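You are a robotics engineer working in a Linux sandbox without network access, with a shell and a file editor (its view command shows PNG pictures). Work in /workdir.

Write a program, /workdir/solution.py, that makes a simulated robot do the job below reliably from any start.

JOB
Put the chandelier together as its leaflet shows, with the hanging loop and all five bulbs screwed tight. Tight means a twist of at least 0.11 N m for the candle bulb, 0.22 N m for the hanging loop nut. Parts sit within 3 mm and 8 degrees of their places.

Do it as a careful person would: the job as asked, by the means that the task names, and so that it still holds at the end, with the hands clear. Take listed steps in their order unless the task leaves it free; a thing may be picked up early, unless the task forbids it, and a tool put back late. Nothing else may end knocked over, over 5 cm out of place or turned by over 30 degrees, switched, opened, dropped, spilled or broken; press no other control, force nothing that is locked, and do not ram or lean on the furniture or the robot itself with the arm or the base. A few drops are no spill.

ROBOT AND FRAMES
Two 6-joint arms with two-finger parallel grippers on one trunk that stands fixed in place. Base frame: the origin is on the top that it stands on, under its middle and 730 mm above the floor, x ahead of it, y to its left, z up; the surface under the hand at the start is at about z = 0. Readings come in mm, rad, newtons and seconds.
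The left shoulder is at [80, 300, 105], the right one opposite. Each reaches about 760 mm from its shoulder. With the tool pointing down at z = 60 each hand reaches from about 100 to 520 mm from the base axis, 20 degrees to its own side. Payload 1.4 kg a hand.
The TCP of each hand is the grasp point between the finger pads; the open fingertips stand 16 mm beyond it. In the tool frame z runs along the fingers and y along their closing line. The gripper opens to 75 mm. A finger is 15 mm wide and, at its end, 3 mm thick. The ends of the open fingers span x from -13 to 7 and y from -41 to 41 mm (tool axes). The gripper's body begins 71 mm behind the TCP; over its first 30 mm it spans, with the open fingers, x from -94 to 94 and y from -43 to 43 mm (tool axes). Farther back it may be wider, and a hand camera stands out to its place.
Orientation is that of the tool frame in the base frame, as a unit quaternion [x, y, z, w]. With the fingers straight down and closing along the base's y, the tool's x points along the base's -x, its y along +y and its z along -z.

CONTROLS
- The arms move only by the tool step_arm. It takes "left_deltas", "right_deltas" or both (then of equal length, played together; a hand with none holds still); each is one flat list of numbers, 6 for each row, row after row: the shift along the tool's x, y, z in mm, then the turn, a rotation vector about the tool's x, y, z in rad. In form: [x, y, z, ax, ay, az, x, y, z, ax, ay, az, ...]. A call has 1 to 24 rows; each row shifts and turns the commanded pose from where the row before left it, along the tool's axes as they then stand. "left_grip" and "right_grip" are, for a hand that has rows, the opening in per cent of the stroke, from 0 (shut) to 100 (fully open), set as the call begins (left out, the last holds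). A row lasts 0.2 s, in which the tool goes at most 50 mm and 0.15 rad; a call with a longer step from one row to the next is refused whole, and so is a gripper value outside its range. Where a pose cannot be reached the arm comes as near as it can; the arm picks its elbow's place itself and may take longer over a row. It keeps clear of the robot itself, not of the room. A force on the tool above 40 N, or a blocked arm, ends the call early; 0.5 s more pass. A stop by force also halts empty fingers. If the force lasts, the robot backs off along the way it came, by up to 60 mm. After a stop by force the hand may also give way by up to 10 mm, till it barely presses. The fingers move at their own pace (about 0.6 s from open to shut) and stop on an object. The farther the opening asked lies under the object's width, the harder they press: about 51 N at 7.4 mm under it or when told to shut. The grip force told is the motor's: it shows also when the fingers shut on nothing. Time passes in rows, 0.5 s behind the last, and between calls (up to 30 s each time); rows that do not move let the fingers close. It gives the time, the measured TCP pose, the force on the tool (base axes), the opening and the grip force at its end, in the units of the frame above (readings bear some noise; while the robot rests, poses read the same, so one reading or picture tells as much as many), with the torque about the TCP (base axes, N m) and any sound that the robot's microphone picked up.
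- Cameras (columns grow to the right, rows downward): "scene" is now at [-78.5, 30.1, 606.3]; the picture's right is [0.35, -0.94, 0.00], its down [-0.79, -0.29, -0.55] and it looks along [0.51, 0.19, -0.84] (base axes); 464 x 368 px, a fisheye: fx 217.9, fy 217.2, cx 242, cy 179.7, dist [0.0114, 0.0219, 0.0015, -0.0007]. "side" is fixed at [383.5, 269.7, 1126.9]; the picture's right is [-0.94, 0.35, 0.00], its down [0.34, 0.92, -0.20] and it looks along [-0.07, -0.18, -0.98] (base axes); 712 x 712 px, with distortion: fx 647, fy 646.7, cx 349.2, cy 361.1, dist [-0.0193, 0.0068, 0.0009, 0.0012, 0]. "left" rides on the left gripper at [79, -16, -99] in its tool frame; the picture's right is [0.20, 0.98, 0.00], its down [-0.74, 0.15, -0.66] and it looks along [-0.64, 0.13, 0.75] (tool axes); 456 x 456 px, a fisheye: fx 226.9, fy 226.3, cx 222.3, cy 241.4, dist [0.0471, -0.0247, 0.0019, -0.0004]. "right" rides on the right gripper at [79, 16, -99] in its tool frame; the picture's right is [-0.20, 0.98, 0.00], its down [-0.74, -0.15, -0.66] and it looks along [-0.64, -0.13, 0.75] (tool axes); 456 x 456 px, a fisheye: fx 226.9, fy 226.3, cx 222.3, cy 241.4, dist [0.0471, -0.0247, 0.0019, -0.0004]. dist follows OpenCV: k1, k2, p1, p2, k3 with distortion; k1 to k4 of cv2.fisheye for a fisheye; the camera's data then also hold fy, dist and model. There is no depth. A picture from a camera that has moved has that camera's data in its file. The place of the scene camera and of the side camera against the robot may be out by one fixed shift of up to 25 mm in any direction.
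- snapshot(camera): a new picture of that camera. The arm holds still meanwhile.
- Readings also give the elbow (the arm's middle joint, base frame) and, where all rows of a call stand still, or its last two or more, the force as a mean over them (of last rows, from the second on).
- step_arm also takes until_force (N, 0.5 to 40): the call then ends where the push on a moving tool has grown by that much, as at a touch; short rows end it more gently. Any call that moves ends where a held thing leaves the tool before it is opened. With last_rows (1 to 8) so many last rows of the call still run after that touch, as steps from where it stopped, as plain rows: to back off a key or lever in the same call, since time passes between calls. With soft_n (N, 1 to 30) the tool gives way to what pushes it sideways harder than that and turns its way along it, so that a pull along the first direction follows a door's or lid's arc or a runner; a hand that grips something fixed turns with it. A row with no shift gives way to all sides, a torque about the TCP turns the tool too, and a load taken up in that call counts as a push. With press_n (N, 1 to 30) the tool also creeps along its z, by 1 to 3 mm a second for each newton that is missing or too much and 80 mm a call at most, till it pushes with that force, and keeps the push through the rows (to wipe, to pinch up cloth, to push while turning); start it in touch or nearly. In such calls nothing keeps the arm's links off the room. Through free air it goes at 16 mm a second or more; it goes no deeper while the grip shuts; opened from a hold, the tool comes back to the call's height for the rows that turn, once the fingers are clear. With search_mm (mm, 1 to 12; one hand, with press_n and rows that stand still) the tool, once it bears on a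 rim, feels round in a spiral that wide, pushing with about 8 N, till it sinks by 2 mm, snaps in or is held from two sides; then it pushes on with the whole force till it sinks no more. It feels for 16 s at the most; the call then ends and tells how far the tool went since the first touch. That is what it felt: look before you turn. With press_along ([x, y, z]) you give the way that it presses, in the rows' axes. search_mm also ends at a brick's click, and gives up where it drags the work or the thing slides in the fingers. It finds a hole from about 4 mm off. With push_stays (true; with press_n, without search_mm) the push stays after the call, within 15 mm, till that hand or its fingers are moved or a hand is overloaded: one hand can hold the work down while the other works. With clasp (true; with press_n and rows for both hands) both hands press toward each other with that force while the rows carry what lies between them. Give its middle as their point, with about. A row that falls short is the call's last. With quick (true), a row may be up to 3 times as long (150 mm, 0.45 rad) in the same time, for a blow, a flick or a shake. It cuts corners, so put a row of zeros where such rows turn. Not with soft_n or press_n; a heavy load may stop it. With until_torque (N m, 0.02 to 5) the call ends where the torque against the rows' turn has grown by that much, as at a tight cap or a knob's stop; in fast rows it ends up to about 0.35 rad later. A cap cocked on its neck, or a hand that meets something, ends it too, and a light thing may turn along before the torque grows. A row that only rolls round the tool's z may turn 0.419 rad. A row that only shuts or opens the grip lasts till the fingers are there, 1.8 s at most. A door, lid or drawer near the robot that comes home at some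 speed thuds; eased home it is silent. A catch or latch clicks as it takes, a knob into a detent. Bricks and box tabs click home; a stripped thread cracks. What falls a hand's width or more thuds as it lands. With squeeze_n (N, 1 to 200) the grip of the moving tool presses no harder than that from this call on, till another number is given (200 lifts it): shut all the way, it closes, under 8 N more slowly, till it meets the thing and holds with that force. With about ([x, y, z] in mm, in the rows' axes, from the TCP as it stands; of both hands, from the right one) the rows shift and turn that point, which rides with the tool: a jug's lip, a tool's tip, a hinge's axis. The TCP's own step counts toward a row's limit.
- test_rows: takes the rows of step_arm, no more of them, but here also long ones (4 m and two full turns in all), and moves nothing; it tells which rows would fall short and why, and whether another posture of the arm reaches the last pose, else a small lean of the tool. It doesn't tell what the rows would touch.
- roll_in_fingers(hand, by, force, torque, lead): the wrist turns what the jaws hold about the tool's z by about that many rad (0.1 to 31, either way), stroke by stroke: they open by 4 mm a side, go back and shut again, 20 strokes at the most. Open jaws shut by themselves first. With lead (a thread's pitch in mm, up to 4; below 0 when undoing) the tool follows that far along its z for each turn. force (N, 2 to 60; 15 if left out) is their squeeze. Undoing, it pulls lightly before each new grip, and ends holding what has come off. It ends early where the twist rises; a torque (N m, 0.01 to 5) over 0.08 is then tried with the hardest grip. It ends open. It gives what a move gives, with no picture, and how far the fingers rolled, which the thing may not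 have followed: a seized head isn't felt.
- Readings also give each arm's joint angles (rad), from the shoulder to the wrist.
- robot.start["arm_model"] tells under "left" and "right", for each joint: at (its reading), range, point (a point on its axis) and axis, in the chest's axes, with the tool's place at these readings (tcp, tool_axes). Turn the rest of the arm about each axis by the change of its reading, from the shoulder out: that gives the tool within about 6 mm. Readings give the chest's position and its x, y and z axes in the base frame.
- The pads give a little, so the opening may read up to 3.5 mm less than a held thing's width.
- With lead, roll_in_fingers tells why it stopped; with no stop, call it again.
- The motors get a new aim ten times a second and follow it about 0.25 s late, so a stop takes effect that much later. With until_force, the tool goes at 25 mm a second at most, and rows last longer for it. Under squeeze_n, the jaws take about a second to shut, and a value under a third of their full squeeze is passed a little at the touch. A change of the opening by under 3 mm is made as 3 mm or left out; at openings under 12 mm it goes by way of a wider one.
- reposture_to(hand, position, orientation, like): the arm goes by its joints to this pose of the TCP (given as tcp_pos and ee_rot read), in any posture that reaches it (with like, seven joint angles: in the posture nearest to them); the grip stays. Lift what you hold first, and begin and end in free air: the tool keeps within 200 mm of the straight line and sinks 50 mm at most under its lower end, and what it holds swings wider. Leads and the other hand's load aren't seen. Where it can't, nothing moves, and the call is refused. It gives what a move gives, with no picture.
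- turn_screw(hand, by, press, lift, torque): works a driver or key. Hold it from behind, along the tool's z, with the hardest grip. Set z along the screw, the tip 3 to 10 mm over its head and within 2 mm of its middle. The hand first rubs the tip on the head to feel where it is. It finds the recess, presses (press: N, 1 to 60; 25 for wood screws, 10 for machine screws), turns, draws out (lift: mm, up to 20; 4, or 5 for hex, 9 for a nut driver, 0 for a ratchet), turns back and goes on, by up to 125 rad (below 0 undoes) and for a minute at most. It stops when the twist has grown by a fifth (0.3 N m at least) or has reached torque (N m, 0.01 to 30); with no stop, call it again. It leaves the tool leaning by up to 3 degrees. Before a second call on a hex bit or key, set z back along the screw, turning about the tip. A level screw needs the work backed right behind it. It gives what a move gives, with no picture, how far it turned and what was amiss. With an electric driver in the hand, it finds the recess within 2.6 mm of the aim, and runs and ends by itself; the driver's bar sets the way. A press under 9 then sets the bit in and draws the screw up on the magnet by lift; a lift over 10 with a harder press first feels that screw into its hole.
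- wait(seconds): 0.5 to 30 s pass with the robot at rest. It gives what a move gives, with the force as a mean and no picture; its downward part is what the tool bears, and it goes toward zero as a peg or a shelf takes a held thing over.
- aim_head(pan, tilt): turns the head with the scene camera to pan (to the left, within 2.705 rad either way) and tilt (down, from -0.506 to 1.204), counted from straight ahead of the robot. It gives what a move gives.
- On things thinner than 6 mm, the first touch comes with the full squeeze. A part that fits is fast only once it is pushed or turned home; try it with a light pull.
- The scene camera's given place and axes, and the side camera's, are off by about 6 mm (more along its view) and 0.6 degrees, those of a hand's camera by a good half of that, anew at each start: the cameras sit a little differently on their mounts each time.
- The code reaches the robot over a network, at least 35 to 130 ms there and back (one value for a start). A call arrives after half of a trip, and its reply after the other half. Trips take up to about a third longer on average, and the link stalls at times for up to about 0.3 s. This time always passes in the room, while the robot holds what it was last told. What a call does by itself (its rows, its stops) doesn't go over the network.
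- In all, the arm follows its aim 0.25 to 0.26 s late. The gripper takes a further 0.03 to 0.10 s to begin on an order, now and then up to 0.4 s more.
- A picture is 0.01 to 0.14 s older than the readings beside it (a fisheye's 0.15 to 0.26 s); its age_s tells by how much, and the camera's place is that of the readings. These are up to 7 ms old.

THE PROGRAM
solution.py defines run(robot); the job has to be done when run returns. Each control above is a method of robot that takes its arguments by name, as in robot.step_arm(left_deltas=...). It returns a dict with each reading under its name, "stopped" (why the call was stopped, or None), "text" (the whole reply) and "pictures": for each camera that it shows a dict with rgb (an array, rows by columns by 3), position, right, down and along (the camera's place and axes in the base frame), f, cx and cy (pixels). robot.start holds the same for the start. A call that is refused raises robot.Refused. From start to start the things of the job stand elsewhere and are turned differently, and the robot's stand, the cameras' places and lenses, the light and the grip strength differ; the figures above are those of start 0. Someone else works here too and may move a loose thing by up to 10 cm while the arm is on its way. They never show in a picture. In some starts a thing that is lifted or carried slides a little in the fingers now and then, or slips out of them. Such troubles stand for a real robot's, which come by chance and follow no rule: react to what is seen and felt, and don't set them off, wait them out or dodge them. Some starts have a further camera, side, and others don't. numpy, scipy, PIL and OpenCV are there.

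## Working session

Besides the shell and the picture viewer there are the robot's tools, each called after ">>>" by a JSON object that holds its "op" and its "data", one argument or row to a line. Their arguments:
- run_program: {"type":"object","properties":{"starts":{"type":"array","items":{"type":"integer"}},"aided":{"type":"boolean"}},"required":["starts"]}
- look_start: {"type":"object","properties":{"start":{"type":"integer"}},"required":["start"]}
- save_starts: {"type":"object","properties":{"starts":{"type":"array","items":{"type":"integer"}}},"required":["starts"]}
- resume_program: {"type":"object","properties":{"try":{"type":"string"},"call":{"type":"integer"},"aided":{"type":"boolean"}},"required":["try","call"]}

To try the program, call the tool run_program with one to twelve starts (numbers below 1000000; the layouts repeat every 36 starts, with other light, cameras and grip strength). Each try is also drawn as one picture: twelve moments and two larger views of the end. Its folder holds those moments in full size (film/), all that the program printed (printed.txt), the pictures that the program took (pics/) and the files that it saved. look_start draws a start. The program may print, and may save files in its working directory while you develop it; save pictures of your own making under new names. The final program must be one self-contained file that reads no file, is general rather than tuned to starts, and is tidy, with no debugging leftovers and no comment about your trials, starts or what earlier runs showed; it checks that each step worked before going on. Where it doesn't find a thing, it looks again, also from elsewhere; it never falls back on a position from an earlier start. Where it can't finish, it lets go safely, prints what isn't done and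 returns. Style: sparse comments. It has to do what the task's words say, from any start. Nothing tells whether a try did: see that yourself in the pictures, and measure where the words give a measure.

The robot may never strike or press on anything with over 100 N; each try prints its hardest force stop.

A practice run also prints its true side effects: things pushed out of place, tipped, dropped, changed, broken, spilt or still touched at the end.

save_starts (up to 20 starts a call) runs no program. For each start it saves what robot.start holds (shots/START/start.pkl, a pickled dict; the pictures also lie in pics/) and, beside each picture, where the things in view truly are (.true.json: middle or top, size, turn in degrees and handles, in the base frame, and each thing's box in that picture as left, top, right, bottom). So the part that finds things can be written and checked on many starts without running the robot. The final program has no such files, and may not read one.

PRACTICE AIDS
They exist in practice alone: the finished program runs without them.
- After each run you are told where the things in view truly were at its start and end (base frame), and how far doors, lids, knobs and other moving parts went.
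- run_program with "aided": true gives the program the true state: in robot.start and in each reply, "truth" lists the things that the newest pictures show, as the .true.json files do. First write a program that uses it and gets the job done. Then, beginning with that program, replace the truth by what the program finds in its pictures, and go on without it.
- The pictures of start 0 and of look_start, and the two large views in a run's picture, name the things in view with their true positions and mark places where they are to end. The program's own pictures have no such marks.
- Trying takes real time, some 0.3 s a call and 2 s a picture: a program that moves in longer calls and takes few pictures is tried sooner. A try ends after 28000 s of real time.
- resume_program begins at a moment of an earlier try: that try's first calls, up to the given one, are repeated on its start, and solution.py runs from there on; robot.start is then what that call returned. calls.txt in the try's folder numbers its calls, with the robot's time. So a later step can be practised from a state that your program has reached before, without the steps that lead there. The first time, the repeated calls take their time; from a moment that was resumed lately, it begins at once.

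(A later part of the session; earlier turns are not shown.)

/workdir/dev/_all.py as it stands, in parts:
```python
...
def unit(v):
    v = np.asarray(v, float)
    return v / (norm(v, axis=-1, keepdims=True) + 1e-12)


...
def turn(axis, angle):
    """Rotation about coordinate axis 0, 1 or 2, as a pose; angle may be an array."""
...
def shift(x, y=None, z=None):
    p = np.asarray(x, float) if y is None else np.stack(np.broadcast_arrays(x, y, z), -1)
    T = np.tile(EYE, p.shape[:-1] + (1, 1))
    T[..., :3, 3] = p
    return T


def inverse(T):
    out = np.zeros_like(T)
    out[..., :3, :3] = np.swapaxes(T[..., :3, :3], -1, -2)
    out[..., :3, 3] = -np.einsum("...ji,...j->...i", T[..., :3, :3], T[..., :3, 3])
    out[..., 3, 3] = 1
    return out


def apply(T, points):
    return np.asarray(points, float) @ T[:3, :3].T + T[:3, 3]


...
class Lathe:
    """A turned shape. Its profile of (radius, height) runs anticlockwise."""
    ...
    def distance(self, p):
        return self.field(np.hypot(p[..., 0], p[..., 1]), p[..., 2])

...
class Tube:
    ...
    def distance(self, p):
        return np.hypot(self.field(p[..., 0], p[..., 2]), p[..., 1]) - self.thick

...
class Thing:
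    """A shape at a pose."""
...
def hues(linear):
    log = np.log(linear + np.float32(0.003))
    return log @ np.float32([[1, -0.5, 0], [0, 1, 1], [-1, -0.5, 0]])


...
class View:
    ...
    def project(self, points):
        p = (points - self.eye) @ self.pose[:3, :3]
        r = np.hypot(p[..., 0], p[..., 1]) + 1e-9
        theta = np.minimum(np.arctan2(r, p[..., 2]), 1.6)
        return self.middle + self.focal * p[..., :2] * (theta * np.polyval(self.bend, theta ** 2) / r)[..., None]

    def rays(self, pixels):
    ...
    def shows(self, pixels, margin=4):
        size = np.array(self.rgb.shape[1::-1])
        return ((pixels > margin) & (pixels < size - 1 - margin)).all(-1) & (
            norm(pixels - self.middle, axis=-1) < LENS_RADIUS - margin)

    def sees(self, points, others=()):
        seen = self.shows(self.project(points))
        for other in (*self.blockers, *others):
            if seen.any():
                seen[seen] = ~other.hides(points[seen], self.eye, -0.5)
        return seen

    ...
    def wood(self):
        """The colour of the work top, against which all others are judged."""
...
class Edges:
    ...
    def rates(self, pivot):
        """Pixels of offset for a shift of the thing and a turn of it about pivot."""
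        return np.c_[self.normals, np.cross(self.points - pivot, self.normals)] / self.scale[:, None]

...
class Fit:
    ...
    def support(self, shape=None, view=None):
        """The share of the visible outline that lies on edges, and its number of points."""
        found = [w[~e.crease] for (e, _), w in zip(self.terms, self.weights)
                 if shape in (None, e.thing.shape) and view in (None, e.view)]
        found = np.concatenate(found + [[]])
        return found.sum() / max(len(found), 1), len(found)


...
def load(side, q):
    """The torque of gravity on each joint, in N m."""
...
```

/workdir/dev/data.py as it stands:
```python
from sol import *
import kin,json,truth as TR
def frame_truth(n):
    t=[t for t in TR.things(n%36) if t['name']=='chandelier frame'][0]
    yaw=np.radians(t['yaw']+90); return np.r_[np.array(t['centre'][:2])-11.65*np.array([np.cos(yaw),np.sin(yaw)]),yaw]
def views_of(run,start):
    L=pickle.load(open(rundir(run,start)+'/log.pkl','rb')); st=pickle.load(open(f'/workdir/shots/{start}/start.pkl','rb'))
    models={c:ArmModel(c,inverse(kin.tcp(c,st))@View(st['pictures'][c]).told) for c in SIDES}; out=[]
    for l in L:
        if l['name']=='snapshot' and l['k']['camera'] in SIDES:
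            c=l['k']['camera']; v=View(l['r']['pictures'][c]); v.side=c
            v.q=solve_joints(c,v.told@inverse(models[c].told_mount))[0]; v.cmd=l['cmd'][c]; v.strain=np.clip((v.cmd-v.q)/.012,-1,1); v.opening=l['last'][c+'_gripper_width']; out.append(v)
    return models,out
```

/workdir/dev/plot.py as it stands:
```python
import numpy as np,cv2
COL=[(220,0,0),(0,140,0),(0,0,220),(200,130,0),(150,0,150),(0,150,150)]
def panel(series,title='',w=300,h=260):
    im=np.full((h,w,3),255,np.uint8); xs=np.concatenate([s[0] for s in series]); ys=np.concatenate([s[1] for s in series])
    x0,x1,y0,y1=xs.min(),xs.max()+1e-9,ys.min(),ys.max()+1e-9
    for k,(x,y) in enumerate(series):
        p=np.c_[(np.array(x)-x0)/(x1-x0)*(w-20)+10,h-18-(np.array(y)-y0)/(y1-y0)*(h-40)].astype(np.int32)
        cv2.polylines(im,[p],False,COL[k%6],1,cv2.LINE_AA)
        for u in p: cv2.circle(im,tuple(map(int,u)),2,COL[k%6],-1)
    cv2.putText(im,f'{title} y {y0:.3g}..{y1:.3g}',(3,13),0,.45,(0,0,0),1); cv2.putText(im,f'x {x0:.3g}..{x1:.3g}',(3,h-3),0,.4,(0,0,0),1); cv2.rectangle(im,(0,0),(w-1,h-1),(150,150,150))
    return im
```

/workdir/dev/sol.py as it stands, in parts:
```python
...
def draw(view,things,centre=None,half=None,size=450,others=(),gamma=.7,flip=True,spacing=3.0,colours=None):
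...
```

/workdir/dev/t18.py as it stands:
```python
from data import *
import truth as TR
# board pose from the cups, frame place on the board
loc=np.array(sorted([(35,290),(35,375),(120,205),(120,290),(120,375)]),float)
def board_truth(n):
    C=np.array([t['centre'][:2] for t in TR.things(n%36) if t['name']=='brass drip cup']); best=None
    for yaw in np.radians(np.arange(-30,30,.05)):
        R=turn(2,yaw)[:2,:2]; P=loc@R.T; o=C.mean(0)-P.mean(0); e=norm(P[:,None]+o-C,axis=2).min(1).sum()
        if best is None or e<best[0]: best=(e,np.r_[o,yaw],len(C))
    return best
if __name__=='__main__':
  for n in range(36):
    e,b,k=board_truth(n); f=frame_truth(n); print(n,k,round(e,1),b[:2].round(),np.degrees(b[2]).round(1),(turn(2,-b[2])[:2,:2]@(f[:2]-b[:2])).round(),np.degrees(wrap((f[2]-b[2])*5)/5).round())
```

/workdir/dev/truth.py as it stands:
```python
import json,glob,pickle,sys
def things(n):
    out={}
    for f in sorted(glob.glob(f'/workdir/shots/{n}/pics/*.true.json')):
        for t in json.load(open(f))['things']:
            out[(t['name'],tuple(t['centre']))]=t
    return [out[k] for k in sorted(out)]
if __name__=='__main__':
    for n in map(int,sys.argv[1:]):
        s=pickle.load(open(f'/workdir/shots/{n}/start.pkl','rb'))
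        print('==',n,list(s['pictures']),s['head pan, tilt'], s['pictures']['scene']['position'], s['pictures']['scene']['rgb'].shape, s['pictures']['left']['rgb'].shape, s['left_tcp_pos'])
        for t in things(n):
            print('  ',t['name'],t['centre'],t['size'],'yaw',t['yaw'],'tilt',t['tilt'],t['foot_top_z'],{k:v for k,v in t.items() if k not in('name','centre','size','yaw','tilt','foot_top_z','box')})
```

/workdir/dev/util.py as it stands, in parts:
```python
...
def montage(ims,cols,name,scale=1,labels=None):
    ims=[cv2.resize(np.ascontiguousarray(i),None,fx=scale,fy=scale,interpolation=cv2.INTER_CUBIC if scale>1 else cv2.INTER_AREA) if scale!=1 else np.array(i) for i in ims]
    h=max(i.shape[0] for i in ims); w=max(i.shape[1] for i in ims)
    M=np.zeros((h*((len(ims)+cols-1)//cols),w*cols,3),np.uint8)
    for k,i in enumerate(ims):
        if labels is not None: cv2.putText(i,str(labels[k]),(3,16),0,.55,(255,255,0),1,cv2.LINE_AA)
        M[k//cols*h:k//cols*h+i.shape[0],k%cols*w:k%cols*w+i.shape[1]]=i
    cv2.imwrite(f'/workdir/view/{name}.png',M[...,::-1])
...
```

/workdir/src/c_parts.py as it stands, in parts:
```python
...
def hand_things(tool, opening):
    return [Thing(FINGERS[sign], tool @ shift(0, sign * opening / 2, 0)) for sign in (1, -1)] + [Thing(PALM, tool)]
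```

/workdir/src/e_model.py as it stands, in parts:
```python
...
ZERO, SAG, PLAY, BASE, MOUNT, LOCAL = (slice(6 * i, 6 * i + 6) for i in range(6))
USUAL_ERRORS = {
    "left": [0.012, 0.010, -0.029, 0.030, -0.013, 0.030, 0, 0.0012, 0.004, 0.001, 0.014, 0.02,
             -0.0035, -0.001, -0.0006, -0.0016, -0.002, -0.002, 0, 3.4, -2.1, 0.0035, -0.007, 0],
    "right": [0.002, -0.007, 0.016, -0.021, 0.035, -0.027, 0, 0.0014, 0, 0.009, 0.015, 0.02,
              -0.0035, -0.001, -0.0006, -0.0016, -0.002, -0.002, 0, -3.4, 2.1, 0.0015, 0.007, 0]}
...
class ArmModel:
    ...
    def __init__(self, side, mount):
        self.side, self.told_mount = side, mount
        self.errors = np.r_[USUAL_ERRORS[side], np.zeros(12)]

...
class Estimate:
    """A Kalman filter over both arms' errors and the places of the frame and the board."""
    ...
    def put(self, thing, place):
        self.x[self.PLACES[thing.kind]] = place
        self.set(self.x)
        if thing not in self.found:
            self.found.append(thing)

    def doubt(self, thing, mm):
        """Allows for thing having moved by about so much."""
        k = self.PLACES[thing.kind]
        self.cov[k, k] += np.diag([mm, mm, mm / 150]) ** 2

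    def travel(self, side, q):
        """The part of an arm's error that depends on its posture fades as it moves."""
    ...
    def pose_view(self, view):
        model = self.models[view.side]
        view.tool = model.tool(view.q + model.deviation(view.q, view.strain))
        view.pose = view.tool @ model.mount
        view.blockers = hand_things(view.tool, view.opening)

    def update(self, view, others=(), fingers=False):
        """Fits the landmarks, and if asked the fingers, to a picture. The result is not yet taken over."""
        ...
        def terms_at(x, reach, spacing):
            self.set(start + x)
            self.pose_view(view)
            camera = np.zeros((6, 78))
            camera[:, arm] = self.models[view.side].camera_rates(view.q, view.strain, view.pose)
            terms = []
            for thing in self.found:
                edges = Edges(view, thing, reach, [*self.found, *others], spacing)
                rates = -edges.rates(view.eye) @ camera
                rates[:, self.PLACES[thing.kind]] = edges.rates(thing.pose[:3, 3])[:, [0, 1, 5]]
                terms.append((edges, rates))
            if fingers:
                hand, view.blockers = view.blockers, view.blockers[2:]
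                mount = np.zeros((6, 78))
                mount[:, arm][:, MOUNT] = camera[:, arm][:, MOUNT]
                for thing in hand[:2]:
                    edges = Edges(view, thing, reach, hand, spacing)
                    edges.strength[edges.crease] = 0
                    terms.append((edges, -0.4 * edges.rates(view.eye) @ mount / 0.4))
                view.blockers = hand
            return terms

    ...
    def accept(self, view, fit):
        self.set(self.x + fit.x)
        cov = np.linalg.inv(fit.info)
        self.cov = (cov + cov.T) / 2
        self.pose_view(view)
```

```bash
cd /workdir && python3 - <<'EOF'
s=open('src/e_model.py').read()
a=s.index('USUAL_ERRORS = {'); b=s.index('MASSES')
s=s[:a]+'''USUAL_ERRORS = np.r_[[0] * 6, 0, 1, 2, 6, 13, 20, -3.5, -1, -0.6, -1.6, -2, -2, 0, 0, 0, 0, -10, 0, [0] * 12] / 1000
ERROR_SPREAD = np.r_[0.018, 0.015, 0.022, 0.035, 0.04, 0.05, 1e-5, 0.001, 0.003, 0.005, 0.008, 0.02, [0.001] * 6,
                     2.5, 2.5, 2.5, [0.009] * 3, 3.5, 3.5, 3.5, [0.007] * 3, 0.001, 0.001, 0.0012, 0.002, 0.002, 0.002]
'''+s[b:]
s=s.replace("np.r_[USUAL_ERRORS[side], np.zeros(12)]","USUAL_ERRORS.copy()").replace("-0.4 * edges.rates(view.eye) @ mount / 0.4","-edges.rates(view.eye) @ mount")
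open('src/e_model.py','w').write(s)
EOF
cat > dev/t19.py <<'EOF'
from t18 import *
out={}
for start in (0,1,2,7,14,22):
    models,V=views_of(8,start); est=Estimate(models); est.put(est.frame,frame_truth(start)); t=time.time(); o=[]
    V=V[:30]
    for i,v in enumerate(V):
        if i==3: est.put(est.board,board_truth(start)[1]); est.doubt(est.board,2)
        est.travel(v.side,v.q); f=est.update(v,fingers=i%15<3); s=f.support(FRAME); b=f.support(BOARD); o.append(f'{s[0]:.2f},{b[0]:.2f}')
        if s[0]>.3 or s[1]<30: est.accept(v,f)
        else: est.pose_view(v)
    print(start,' '.join(o),'%.1fs'%(time.time()-t),est.x[72:75]-frame_truth(start),est.x[75:78]-board_truth(start)[1])
    for c in SIDES:
        e=models[c].errors; print('  ',c,(e[ZERO]*1000).round(),(e[SAG]*1000).round(1),e[BASE][:3].round(1),(e[BASE][3:]*1000).round(),e[MOUNT][:3].round(1),(e[MOUNT][3:]*1000).round())
    out[start]=(est.x.copy(),[(v.pose,v.tool) for v in V])
pickle.dump(out,open('/tmp/cal8.pkl','wb'))
montage([draw(v,[est.frame,est.board],size=380) for v in V[:15]],5,'a')
EOF
cd dev && python3 t19.py
```

```text
0 0.76,0.00 0.78,0.00 0.73,0.00 0.78,0.47 0.73,0.54 0.74,0.49 0.70,0.56 0.00,0.41 0.00,0.52 0.00,0.62 0.00,0.51 0.70,0.47 0.00,0.48 0.75,0.51 0.66,0.51 0.71,0.53 0.69,0.57 0.77,0.65 0.72,0.42 0.69,0.55 0.77,0.51 0.00,0.65 0.00,0.79 0.00,0.00 0.00,0.00 0.00,0.42 0.79,0.66 0.00,0.77 0.78,0.55 0.78,0.66 7.9s [-0.752  0.444  0.003] [0.062 0.481 0.002]
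   left [  8.   7.  -6.  16. -14.  32.] [ 0.   0.7  2.   6.9  7.4 31.6] [ 5.4  2.  -1.5] [  4. -21.   2.] [ 1.4 -2.8  2.1] [-2.  4.  1.]
   right [ -4.  -0.  -8.  -5.  37. -24.] [ 0.   0.5  0.8  6.1 12.9 21.8] [-0.7 -5.4 -0.1] [-1. -6. -1.] [3.5 1.1 1.7] [-1. -3. -7.]
1 0.76,0.00 0.31,0.00 0.63,0.00 0.74,0.55 0.75,0.49 0.64,0.52 0.68,0.49 0.00,0.43 0.00,0.38 0.00,0.52 0.00,0.48 0.73,0.45 0.23,0.39 0.21,0.35 0.65,0.49 0.71,0.61 0.72,0.52 0.00,0.60 0.74,0.52 0.74,0.52 0.72,0.63 0.00,0.43 0.00,0.00 0.00,0.00 0.00,0.00 0.00,0.44 0.00,0.57 0.00,0.68 0.75,0.53 0.00,0.56 9.1s [0.048 0.717 0.004] [1.127 0.337 0.001]
   left [   8.   20.   19.  -48.    2. -112.] [  0.   -0.1   3.1   9.5 -11.6  14.9] [ 1.8 -3.   2.5] [-2. -7.  2.] [1.2 4.3 2.3] [ -9.  -1. -10.]
   right [  1.   7.  -7. -23.   5. -15.] [ 0.   0.5  0.9  7.  14.6 27.2] [-3.5 -1.9  0.9] [ -1. -14.   0.] [ 4.8 -0.7  5.8] [-9. -1.  1.]
2 0.73,0.00 0.73,0.00 0.74,0.00 0.76,0.48 0.72,0.46 0.62,0.51 0.64,0.50 0.00,0.38 0.00,0.42 0.00,0.63 0.00,0.50 0.69,0.37 0.00,0.45 0.68,0.45 0.66,0.44 0.70,0.53 0.64,0.46 0.58,0.55 0.73,0.46 0.66,0.41 0.72,0.54 0.00,0.58 0.00,0.47 0.00,0.00 0.00,0.00 0.00,0.42 0.68,0.57 0.00,0.69 0.67,0.46 0.73,0.56 10.5s [ 0.335 -0.033 -0.002] [ 2.664 -0.164 -0.002]
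   left [ -5.   9.  -5. -34. -10. -71.] [ 0.   0.4  1.8  3.5 17.6 37.2] [-3.8  0.5  1.1] [  1. -21.  -1.] [3.4 0.2 4.9] [-0.  6.  1.]
   right [  2.   7.  -9. -14.  -0.  27.] [ 0.   0.8  1.1  6.7 16.9 24.8] [-1.6 -0.1 -1.2] [ -2. -22.   0.] [ 3.2  4.7 -0.4] [-0. -3. -1.]
7 0.74,0.00 0.75,0.00 0.72,0.00 0.78,0.58 0.70,0.52 0.61,0.59 0.60,0.55 0.00,0.42 0.00,0.51 0.00,0.63 0.00,0.51 0.67,0.45 0.00,0.50 0.70,0.53 0.67,0.53 0.72,0.58 0.66,0.54 0.69,0.63 0.73,0.48 0.71,0.50 0.75,0.61 0.00,0.68 0.00,0.70 0.00,0.00 0.00,0.00 0.00,0.48 0.74,0.65 0.00,0.74 0.73,0.52 0.74,0.63 10.4s [-2.221  0.854  0.002] [-0.194  0.717  0.001]
   left [-9.  6. -3. 45. 42.  7.] [ 0.   0.6  2.4  7.6 11.6 23.9] [12.6 -1.4 -2.3] [ -1. -20.  -2.] [3.  2.4 7.4] [ 4.  3. -4.]
   right [  0.  13. -10.   8.  17. -63.] [ 0.   0.8  0.5  6.8 14.7 24.7] [ 1.5 -4.8 -0.9] [ -4. -20.   0.] [-0.6 -0.9  2. ] [ 2. -2. -5.]
14 0.73,0.00 0.77,0.00 0.71,0.00 0.77,0.57 0.74,0.57 0.71,0.46 0.75,0.51 0.00,0.49 0.00,0.48 0.00,0.62 0.88,0.55 0.74,0.54 0.73,0.50 0.76,0.55 0.67,0.58 0.70,0.48 0.70,0.55 0.68,0.60 0.70,0.43 0.70,0.46 0.76,0.43 0.00,0.56 0.00,0.27 0.00,0.00 0.00,0.00 0.00,0.46 0.83,0.60 0.00,0.72 0.79,0.50 0.72,0.62 8.2s [0.158 0.297 0.009] [0.807 0.582 0.006]
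   left [  6.   4. -11.  11.  -5. -58.] [ 0.   0.8  1.3  6.5 13.7 35.5] [ 1.9 -2.2 -0.6] [  2. -12.   2.] [ 2.8 -3.5 -1.1] [ 4.  1. -2.]
   right [ 11.   2.  10. -46. -35. -46.] [ 0.   0.7  1.   1.4  0.6 16.5] [-3.9 -0.4 -0.4] [ -2. -10.   3.] [2.4 1.4 2.8] [-2. -2. -3.]
22 0.70,0.00 0.75,0.00 0.75,0.00 0.70,0.45 0.67,0.36 0.59,0.49 0.00,0.52 0.00,0.53 0.00,0.58 0.00,0.26 0.00,0.53 0.60,0.44 0.00,0.39 0.73,0.55 0.70,0.43 0.71,0.52 0.66,0.50 0.75,0.56 0.68,0.41 0.71,0.45 0.71,0.51 0.76,0.63 0.00,0.62 0.00,0.58 0.00,0.48 0.00,0.68 0.72,0.63 0.00,0.67 0.71,0.59 0.74,0.63 8.5s [0.045 0.908 0.002] [1.699 0.597 0.007]
   left [  6.   6.  -4.   9. -12. -26.] [ 0.   0.7  1.9  7.2 17.9 21.1] [ 3.1 -0.7 -0.1] [  2. -20.   2.] [-1.7  2.   1.9] [-5.  1. -0.]
   right [ -5.   4. -13. -31.  47. -23.] [ 0.   0.9  0.4  5.9 14.  38.9] [-5.5 -5.7 -2.3] [ -3. -18.  -1.] [-1.4  0.3 -3.5] [ 0. -4.  4.]
```

View /workdir/view/a.png

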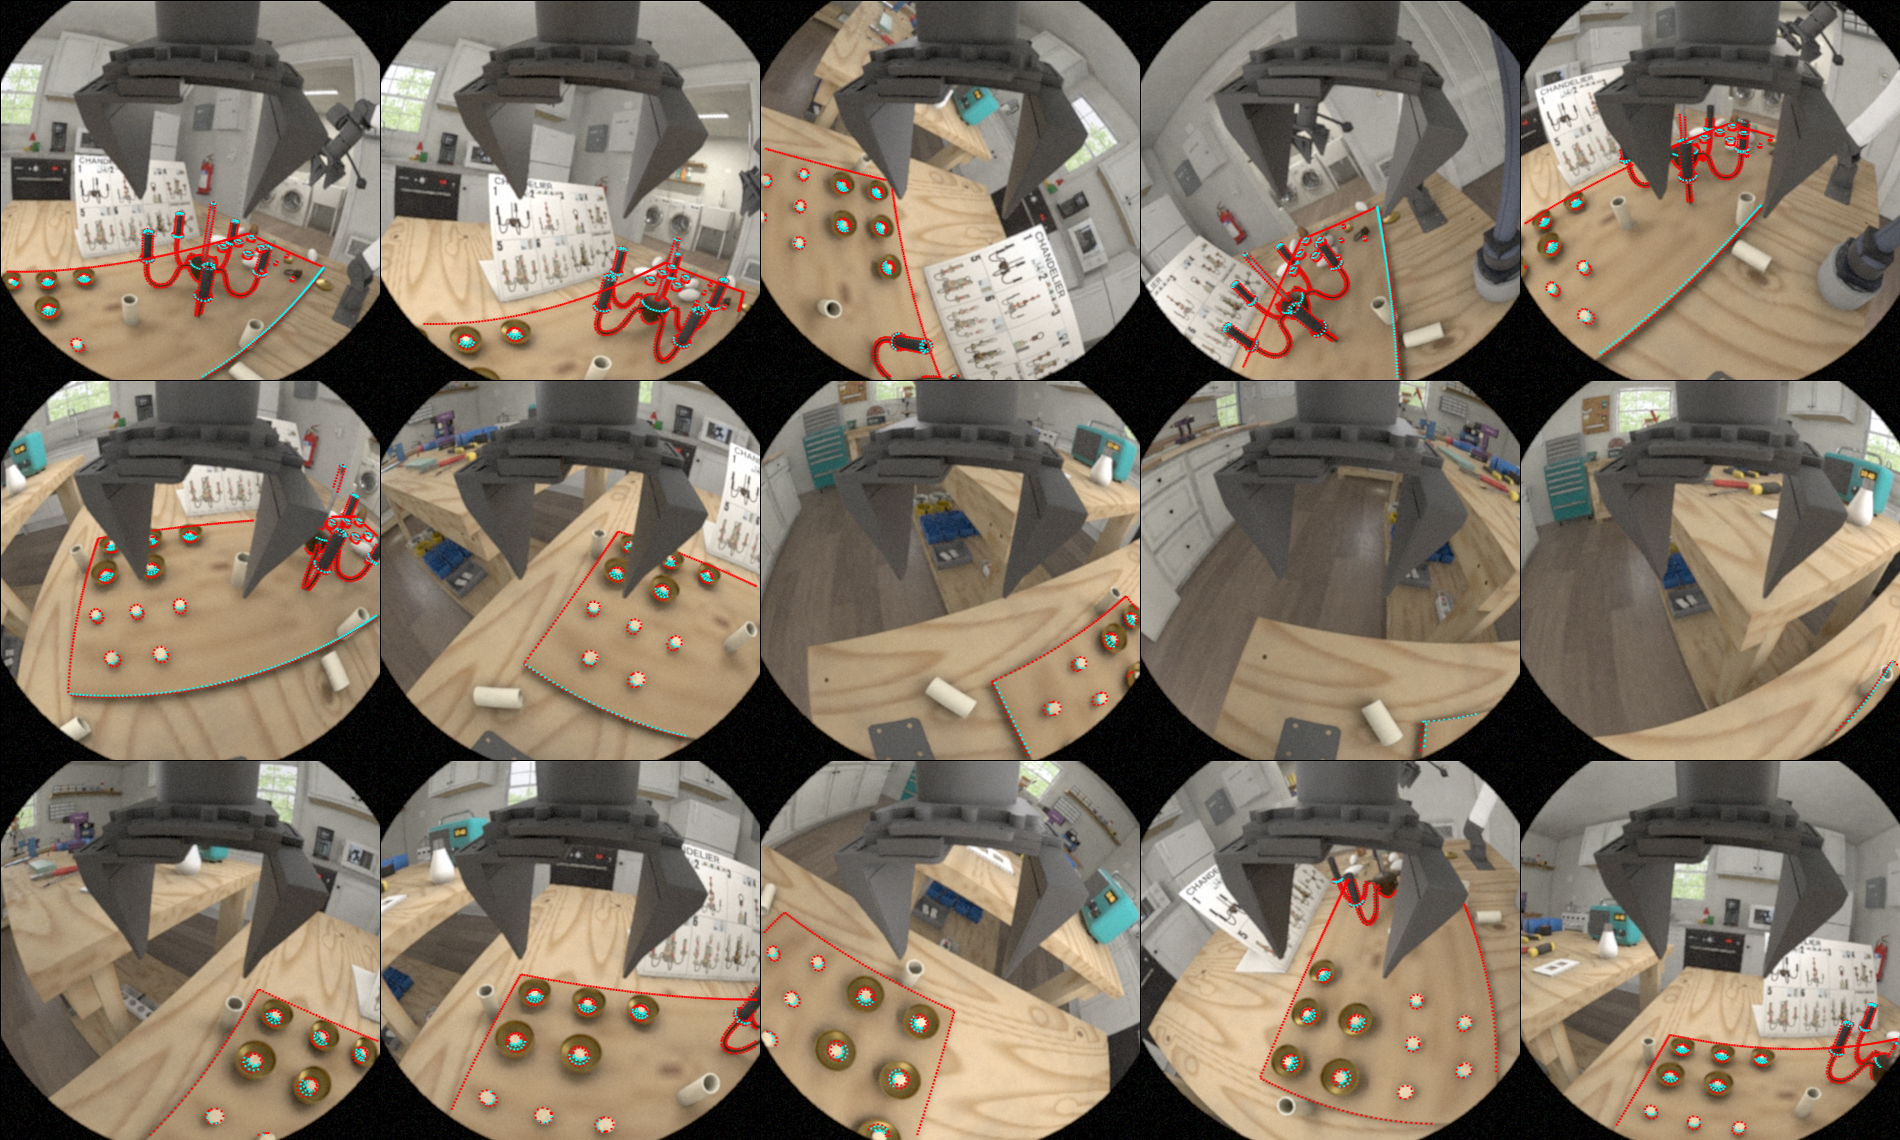

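```bash
cd /workdir/dev && cat > t20.py <<'EOF'
from t18 import *
from plot import *
cal=pickle.load(open('/tmp/cal8.pkl','rb'))
NAMES={'brass column foot':'foot','brass column neck':'neck','brass drip cup':'cup','candle bulb':'bulb','candle sleeve':'sleeve','green column ball':'ball','wooden column vase':'vase'}
FIN={'foot':BRASS,'neck':BRASS,'cup':BRASS,'bulb':GLASS,'sleeve':CREAM,'ball':GREEN,'vase':WALNUT}
def ball(r): return Lathe([(r*np.cos(a)*(abs(a)<1.5),r*np.sin(a)) for a in np.linspace(-np.pi/2,np.pi/2,9)],0)
def truth_things(n):
    out=[]
    for t in TR.things(n%36):
        k=NAMES.get(t['name'])
        if k is None: continue
        c=np.array(t['centre'])
        if t['tilt']<2: out.append(Thing(SHAPES[k],shift(c-SHAPES[k].centre),k))
        else: out.append(Thing(ball({'bulb':15,'sleeve':11,'ball':17,'vase':15}.get(k,6)),shift(c),k))
    return out
def cast(v,t,others):
    c=v.project(t.centre); d=norm(t.centre-v.eye); h=int(t.shape.radius/d*300)+2
    if not v.shows(c) or d>450: return np.zeros((0,2))
    g=np.stack(np.meshgrid(np.arange(-h,h+1),np.arange(-h,h+1)),-1)+np.round(c); r=v.rays(g.reshape(-1,2))
    s=np.full(len(r),d-t.shape.radius)
    for _ in range(25): s=s+np.clip(t.distance(v.eye+r*s[:,None]),0,30)
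    P=v.eye+r*s[:,None]; hit=t.distance(P)<.3; hit[hit]=v.sees(P[hit],[o for o in others if o is not t])
    m=cv2.erode(hit.reshape(g.shape[:2]).astype(np.uint8),np.ones((3,3)))>0
    return g[m]
if __name__=='__main__':
  S={}
  for start in cal:
    if start==1: continue
    models,V=views_of(8,start); x,PS=cal[start]; F=shift(*x[72:74],12)@turn(2,x[74]); B=shift(*x[75:77],12)@turn(2,x[77]); T=truth_things(start); fr=Thing(FRAME,F)
    items=[(t,FIN[t.kind]) for t in T]+[(Thing(HUB,F),BRONZE),(Thing(STEM,F),STEEL)]+[(Thing(SOCKET,F@turn(2,k*2*np.pi/5)@shift(122,0,0)),BLACK) for k in range(5)]+[(Thing(p,B@shift(a,b,0)),PINE) for p,sp in PEGS[:3] for a,b in sp]
    for v,(P,tool) in zip(V,PS):
        v.pose=P; v.blockers=hand_things(tool,75); H=hues(cv2.LUT(cv2.GaussianBlur(v.rgb,(0,0),.7),LINEAR))-v.wood
        if not v.sees(np.mgrid[200:530:30,-300:400:30,6:7].reshape(3,-1).T*1.).sum()>25: continue
        for t,f in items:
            g=cast(v,t,T+([fr] if t.kind or f==PINE else [])).astype(int)
            if len(g): g=g[RANDOM.permutation(len(g))[:40]]; S.setdefault(f,[]).append(np.c_[H[g[:,1],g[:,0]],np.full(len(g),start*2+(v.side=='right'))])
        g=np.c_[RANDOM.uniform(150,560,400),RANDOM.uniform(-380,480,400),np.full(400,12.)]; g=g[norm(g-v.eye,axis=1)<480]; g=g[v.sees(g,T+[fr])]; g=v.project(g).round().astype(int)
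        S.setdefault(PLY,[]).append(np.c_[H[g[:,1],g[:,0]],np.full(len(g),start*2+(v.side=='right'))])
    print(start,V[0].wood,V[15].wood)
  S={k:np.vstack(v) for k,v in S.items()}; pickle.dump(S,open('/tmp/col.pkl','wb'))
  nm='BRONZE BLACK STEEL BRASS CREAM GLASS WALNUT GREEN PINE PLY'.split(); col=[(150,80,0),(90,90,90),(120,160,255),(255,220,0),(255,160,200),(255,255,255),(255,40,0),(0,255,0),(0,255,255),(160,0,255)]
  ims=[np.zeros((700,700,3),np.uint8) for _ in range(2)]
  for k in sorted(S,reverse=True):
    a=S[k]; print(nm[k],len(a),np.percentile(a[:,:3],[5,50,95],axis=0).T.round(2).tolist())
    a=a[RANDOM.permutation(len(a))[:1500]]
    for p in a:
        cv2.circle(ims[0],(int(350+p[0]*200),int(350-p[1]*600)),1,col[k],-1); cv2.circle(ims[1],(int(350+p[0]*200),int(200-p[2]*120)),1,col[k],-1)
  montage(ims,2,'a')
EOF
python3 t20.py
```

```text
0 [ 1.263  0.142 -1.958] [ 1.306  0.13  -2.13 ]
2 [ 1.212  0.128 -2.059] [ 1.322  0.114 -2.062]
7 [ 1.143  0.141 -1.898] [ 1.275  0.139 -2.18 ]
14 [ 1.165  0.124 -2.335] [ 1.203  0.129 -2.101]
22 [ 1.221  0.13  -2.014] [ 1.321  0.152 -2.189]
PLY 12687 [[-0.35, -0.01, 0.16], [-0.06, -0.0, 0.04], [-1.11, 0.05, 0.86]]
PINE 18189 [[-0.5, -0.28, 0.17], [-0.03, 0.01, 0.06], [-1.36, 0.66, 1.31]]
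GREEN 960 [[-0.95, -0.85, -0.55], [0.25, 0.36, 0.41], [-1.39, 0.06, 0.73]]
WALNUT 1120 [[0.17, 0.58, 0.8], [-0.18, -0.1, -0.04], [-2.28, -1.27, -0.57]]
GLASS 1040 [[-1.12, -1.05, -0.89], [-0.1, -0.08, -0.07], [0.49, 1.38, 1.72]]
CREAM 6287 [[-0.83, -0.56, -0.33], [-0.06, -0.01, 0.06], [-2.09, 0.27, 1.3]]
BRASS 10025 [[0.25, 0.98, 1.55], [0.06, 0.36, 0.45], [-2.11, -1.32, -0.18]]
STEEL 2309 [[-1.11, -0.82, -0.33], [-0.14, -0.09, -0.04], [-1.54, -0.43, 0.19]]
BLACK 8819 [[-1.17, -1.01, -0.43], [-0.21, -0.13, -0.06], [-3.24, -2.66, -1.73]]
BRONZE 1925 [[-1.07, -0.21, 0.28], [-0.28, -0.12, -0.02], [-3.38, -2.65, -1.42]]
```

View /workdir/view/a.png

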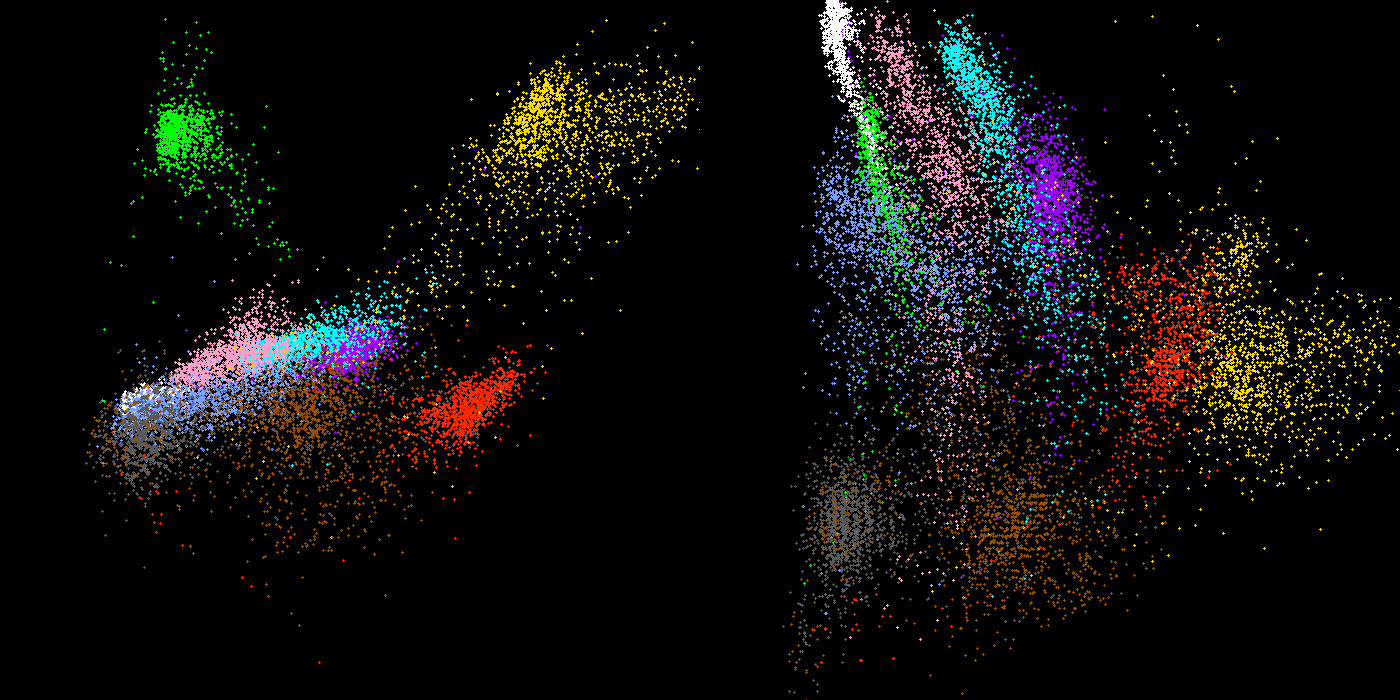

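```bash
cd /workdir/dev && cat > t21.py <<'EOF'
from t20 import *
S=pickle.load(open('/tmp/col.pkl','rb'))
nm='BRONZE BLACK STEEL BRASS CREAM GLASS WALNUT GREEN PINE PLY'.split()
for k in sorted(S):
    a=S[k][:,:3].copy(); a[:,1]-=.1*a[:,0]; a[:,0]+=.12*a[:,2]; lo,m,hi=np.percentile(a,[7,50,93],axis=0)
    print(nm[k],((lo+hi+2*m)/4).round(2),((hi-lo)/2.9).round(3),'cams',np.array([np.median(a[S[k][:,3]==c],0) for c in np.unique(S[k][:,3])]).std(0))
for start in (0,14):
    models,V=views_of(8,start); x,PS=cal[start]
    for v,(P,tool) in zip(V[:15],PS):
        v.pose=P; v.blockers=hand_things(tool,75); L=cv2.LUT(v.rgb,LINEAR)
        print(v.wood.round(2),hues(L[400:440,200:250].mean((0,1))).round(2),hues(L[v.shows(np.mgrid[:456,:456].transpose(2,1,0))].mean(0)).round(2))
EOF
python3 t21.py
```

```text
BRONZE [-0.61 -0.11 -2.55] [0.426 0.084 0.595] cams [0.098 0.009 0.056]
BLACK [-1.23 -0.04 -2.59] [0.236 0.041 0.425] cams [0.03  0.006 0.037]
STEEL [-0.84 -0.01 -0.54] [0.237 0.025 0.537] cams [0.047 0.005 0.126]
BRASS [ 0.82  0.23 -1.24] [0.366 0.096 0.583] cams [0.088 0.027 0.406]
CREAM [-0.57  0.05 -0.01] [0.139 0.03  1.056] cams [0.051 0.003 0.149]
GLASS [-0.88  0.02  1.26] [0.045 0.008 0.376] cams [0.021 0.002 0.184]
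WALNUT [ 0.39 -0.15 -1.31] [0.21  0.035 0.505] cams [0.082 0.01  0.087]
GREEN [-0.81  0.43 -0.06] [0.097 0.051 0.61 ] cams [0.011 0.007 0.098]
PINE [-0.19  0.03  0.35] [0.127 0.02  0.845] cams [0.048 0.004 0.336]
PLY [-0.03  0.   -0.02] [0.129 0.022 0.56 ] cams [0.01  0.001 0.06 ]
[ 1.26  0.14 -1.96] [ 0.19  0.02 -4.  ] [ 0.49  0.06 -1.52]
[ 1.24  0.14 -1.74] [ 0.27  0.02 -3.83] [ 0.42  0.06 -1.14]
[ 1.32  0.17 -1.56] [ 0.19  0.02 -4.14] [ 0.52  0.06 -1.27]
[ 1.26  0.14 -2.2 ] [ 0.14  0.01 -3.59] [ 0.44  0.05 -1.91]
[ 1.26  0.14 -1.79] [ 0.14  0.03 -3.58] [ 0.62  0.05 -1.54]
[ 1.28  0.15 -1.74] [ 0.14  0.03 -3.61] [ 0.83  0.1  -1.57]
[ 1.33  0.17 -1.74] [ 0.15  0.03 -4.05] [ 0.85  0.09 -1.72]
[ 1.33  0.17 -1.53] [ 0.14  0.02 -3.73] [ 0.91  0.12 -1.69]
[ 1.28  0.16 -1.57] [ 0.14  0.02 -3.88] [ 0.8   0.1  -1.87]
[ 1.33  0.18 -1.63] [ 0.16  0.03 -3.95] [ 0.85  0.12 -1.75]
[ 1.35  0.17 -1.62] [ 0.16  0.03 -4.01] [ 0.81  0.09 -1.47]
[ 1.32  0.16 -1.63] [ 0.18  0.03 -4.09] [ 0.7   0.07 -1.41]
[ 1.35  0.16 -1.87] [ 0.17  0.02 -3.93] [ 0.88  0.1  -1.62]
[ 1.29  0.16 -1.69] [ 0.11  0.02 -2.99] [ 0.67  0.06 -1.3 ]
[ 1.31  0.17 -1.7 ] [ 0.19  0.03 -4.21] [ 0.57  0.07 -1.57]
[ 1.17  0.12 -2.33] [ 0.08  0.01 -4.27] [ 0.4   0.05 -1.95]
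[ 1.15  0.12 -2.38] [ 0.13  0.01 -4.31] [ 0.35  0.05 -1.82]
[ 1.24  0.15 -2.03] [ 0.09  0.01 -4.39] [ 0.44  0.04 -1.78]
[ 1.16  0.12 -2.41] [ 0.02 -0.   -3.69] [ 0.4   0.04 -2.23]
[ 1.16  0.12 -2.27] [ 0.03  0.01 -3.95] [ 0.55  0.04 -2.1 ]
[ 1.18  0.13 -2.21] [ 0.02  0.01 -4.06] [ 0.77  0.08 -2.14]
[ 1.23  0.15 -2.19] [ 0.02  0.02 -4.4 ] [ 0.73  0.06 -2.12]
[ 1.24  0.15 -1.99] [ 0.03  0.01 -4.18] [ 0.8   0.09 -2.21]
[ 1.2   0.14 -1.93] [ 0.05  0.02 -4.27] [ 0.7   0.07 -2.3 ]
[ 1.25  0.15 -2.1 ] [ 0.06  0.01 -4.21] [ 0.72  0.1  -2.05]
[ 1.25  0.15 -1.92] [ 0.04  0.02 -4.15] [ 0.66  0.06 -1.73]
[ 1.23  0.15 -2.1 ] [ 0.05  0.01 -4.38] [ 0.61  0.06 -1.93]
[ 1.26  0.15 -2.13] [ 0.1   0.01 -4.24] [ 0.67  0.07 -1.85]
[ 1.2   0.14 -2.09] [-0.01 -0.   -3.29] [ 0.58  0.05 -1.76]
[ 1.22  0.14 -1.87] [ 0.06  0.01 -4.14] [ 0.48  0.05 -1.74]
```

```bash
cd /workdir/dev && cat > t22.py <<'EOF'
from t20 import *
from scipy.optimize import least_squares
# leaflet by SIFT triangulation in calibrated views
sift=cv2.SIFT_create(1500,contrastThreshold=.02); bf=cv2.BFMatcher()
for start in (0,2,7,14,22,1):
    models,V=views_of(8,start); x,PS=cal[start]; B=shift(*x[75:77],0)@turn(2,x[77]); P=[]
    for v,(T,tool) in zip(V,PS): v.pose=T; v.blockers=hand_things(tool,75)
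    V=[V[i] for i in ((15,16,17,18,19,29) if start==1 else (0,1,2,3,11,14,15,16,17,18,29))]
    F=[sift.detectAndCompute(cv2.resize(cv2.cvtColor(v.rgb,cv2.COLOR_RGB2GRAY),None,fx=2,fy=2),None) for v in V]
    for i,j in itertools.combinations(range(len(V)),2):
        m=[a for a,b in bf.knnMatch(F[i][1],F[j][1],2) if a.distance<.75*b.distance]
        for a in m:
            r1=V[i].rays(np.array(F[i][0][a.queryIdx].pt)/2-.25); r2=V[j].rays(np.array(F[j][0][a.trainIdx].pt)/2-.25)
            if r1@r2>.98: continue
            s=np.linalg.lstsq(np.c_[r1,-r2],V[j].eye-V[i].eye,rcond=None)[0]; p1=V[i].eye+s[0]*r1; p2=V[j].eye+s[1]*r2
            if norm(p1-p2)<3 and s.min()>0: P.append(apply(inverse(B),(p1+p2)/2))
    P=np.array(P); P=P[(P[:,0]>175)&(P[:,0]<500)&(abs(P[:,1])<400)&(P[:,2]>20)&(P[:,2]<400)]
    r=least_squares(lambda a:P[:,0]-a[0]-a[1]*P[:,1]-a[2]*P[:,2],[220,0,.5],loss='cauchy',f_scale=3); a=r.x; k=abs(r.fun)<5
    print(start,len(P),k.sum(),a,P[k].min(0),P[k].max(0))
    u=unit([a[1],1,0]); w=unit([a[2],0,1]); g=np.array([a[0],0,0])+np.arange(400,-400,-2.)[None,:,None]*u+np.arange(400,-40,-2.)[:,None,None]*w
    ims=[cv2.remap(v.rgb,v.project(apply(B,g)).astype(np.float32),None,cv2.INTER_LINEAR) for v in V]
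    im=np.median(ims,0).astype(np.uint8)
    for yy in range(0,400,25):
        for zz in range(0,220,25): cv2.circle(im,(yy,zz),2 if yy==200 or zz==200 else 1,(255,0,0),-1)
    globals().setdefault('out',[]).append(im)
montage(out,3,'a',1.4)
EOF
python3 t22.py
```

```text
0 2700 2382 [266.92    0.308   0.604] [ 229.857 -185.259   20.712] [469.162 222.362 257.836]
2 3209 2664 [217.779  -0.098   0.573] [ 208.217 -167.413   21.093] [367.875 272.487 264.398]
7 2363 1640 [307.048   0.111   0.574] [ 307.731 -164.78    22.392] [477.521 267.909 258.51 ]
14 2702 2285 [262.423  -0.192   0.584] [ 232.42  -167.053   20.251] [426.27  237.584 263.562]
22 2917 2367 [232.664  -0.066   0.584] [ 234.626 -214.772   20.348] [382.551 201.712 264.185]
1 388 291 [233.975   0.208   0.608] [ 221.022 -135.684   21.781] [376.591 259.403 241.202]
```

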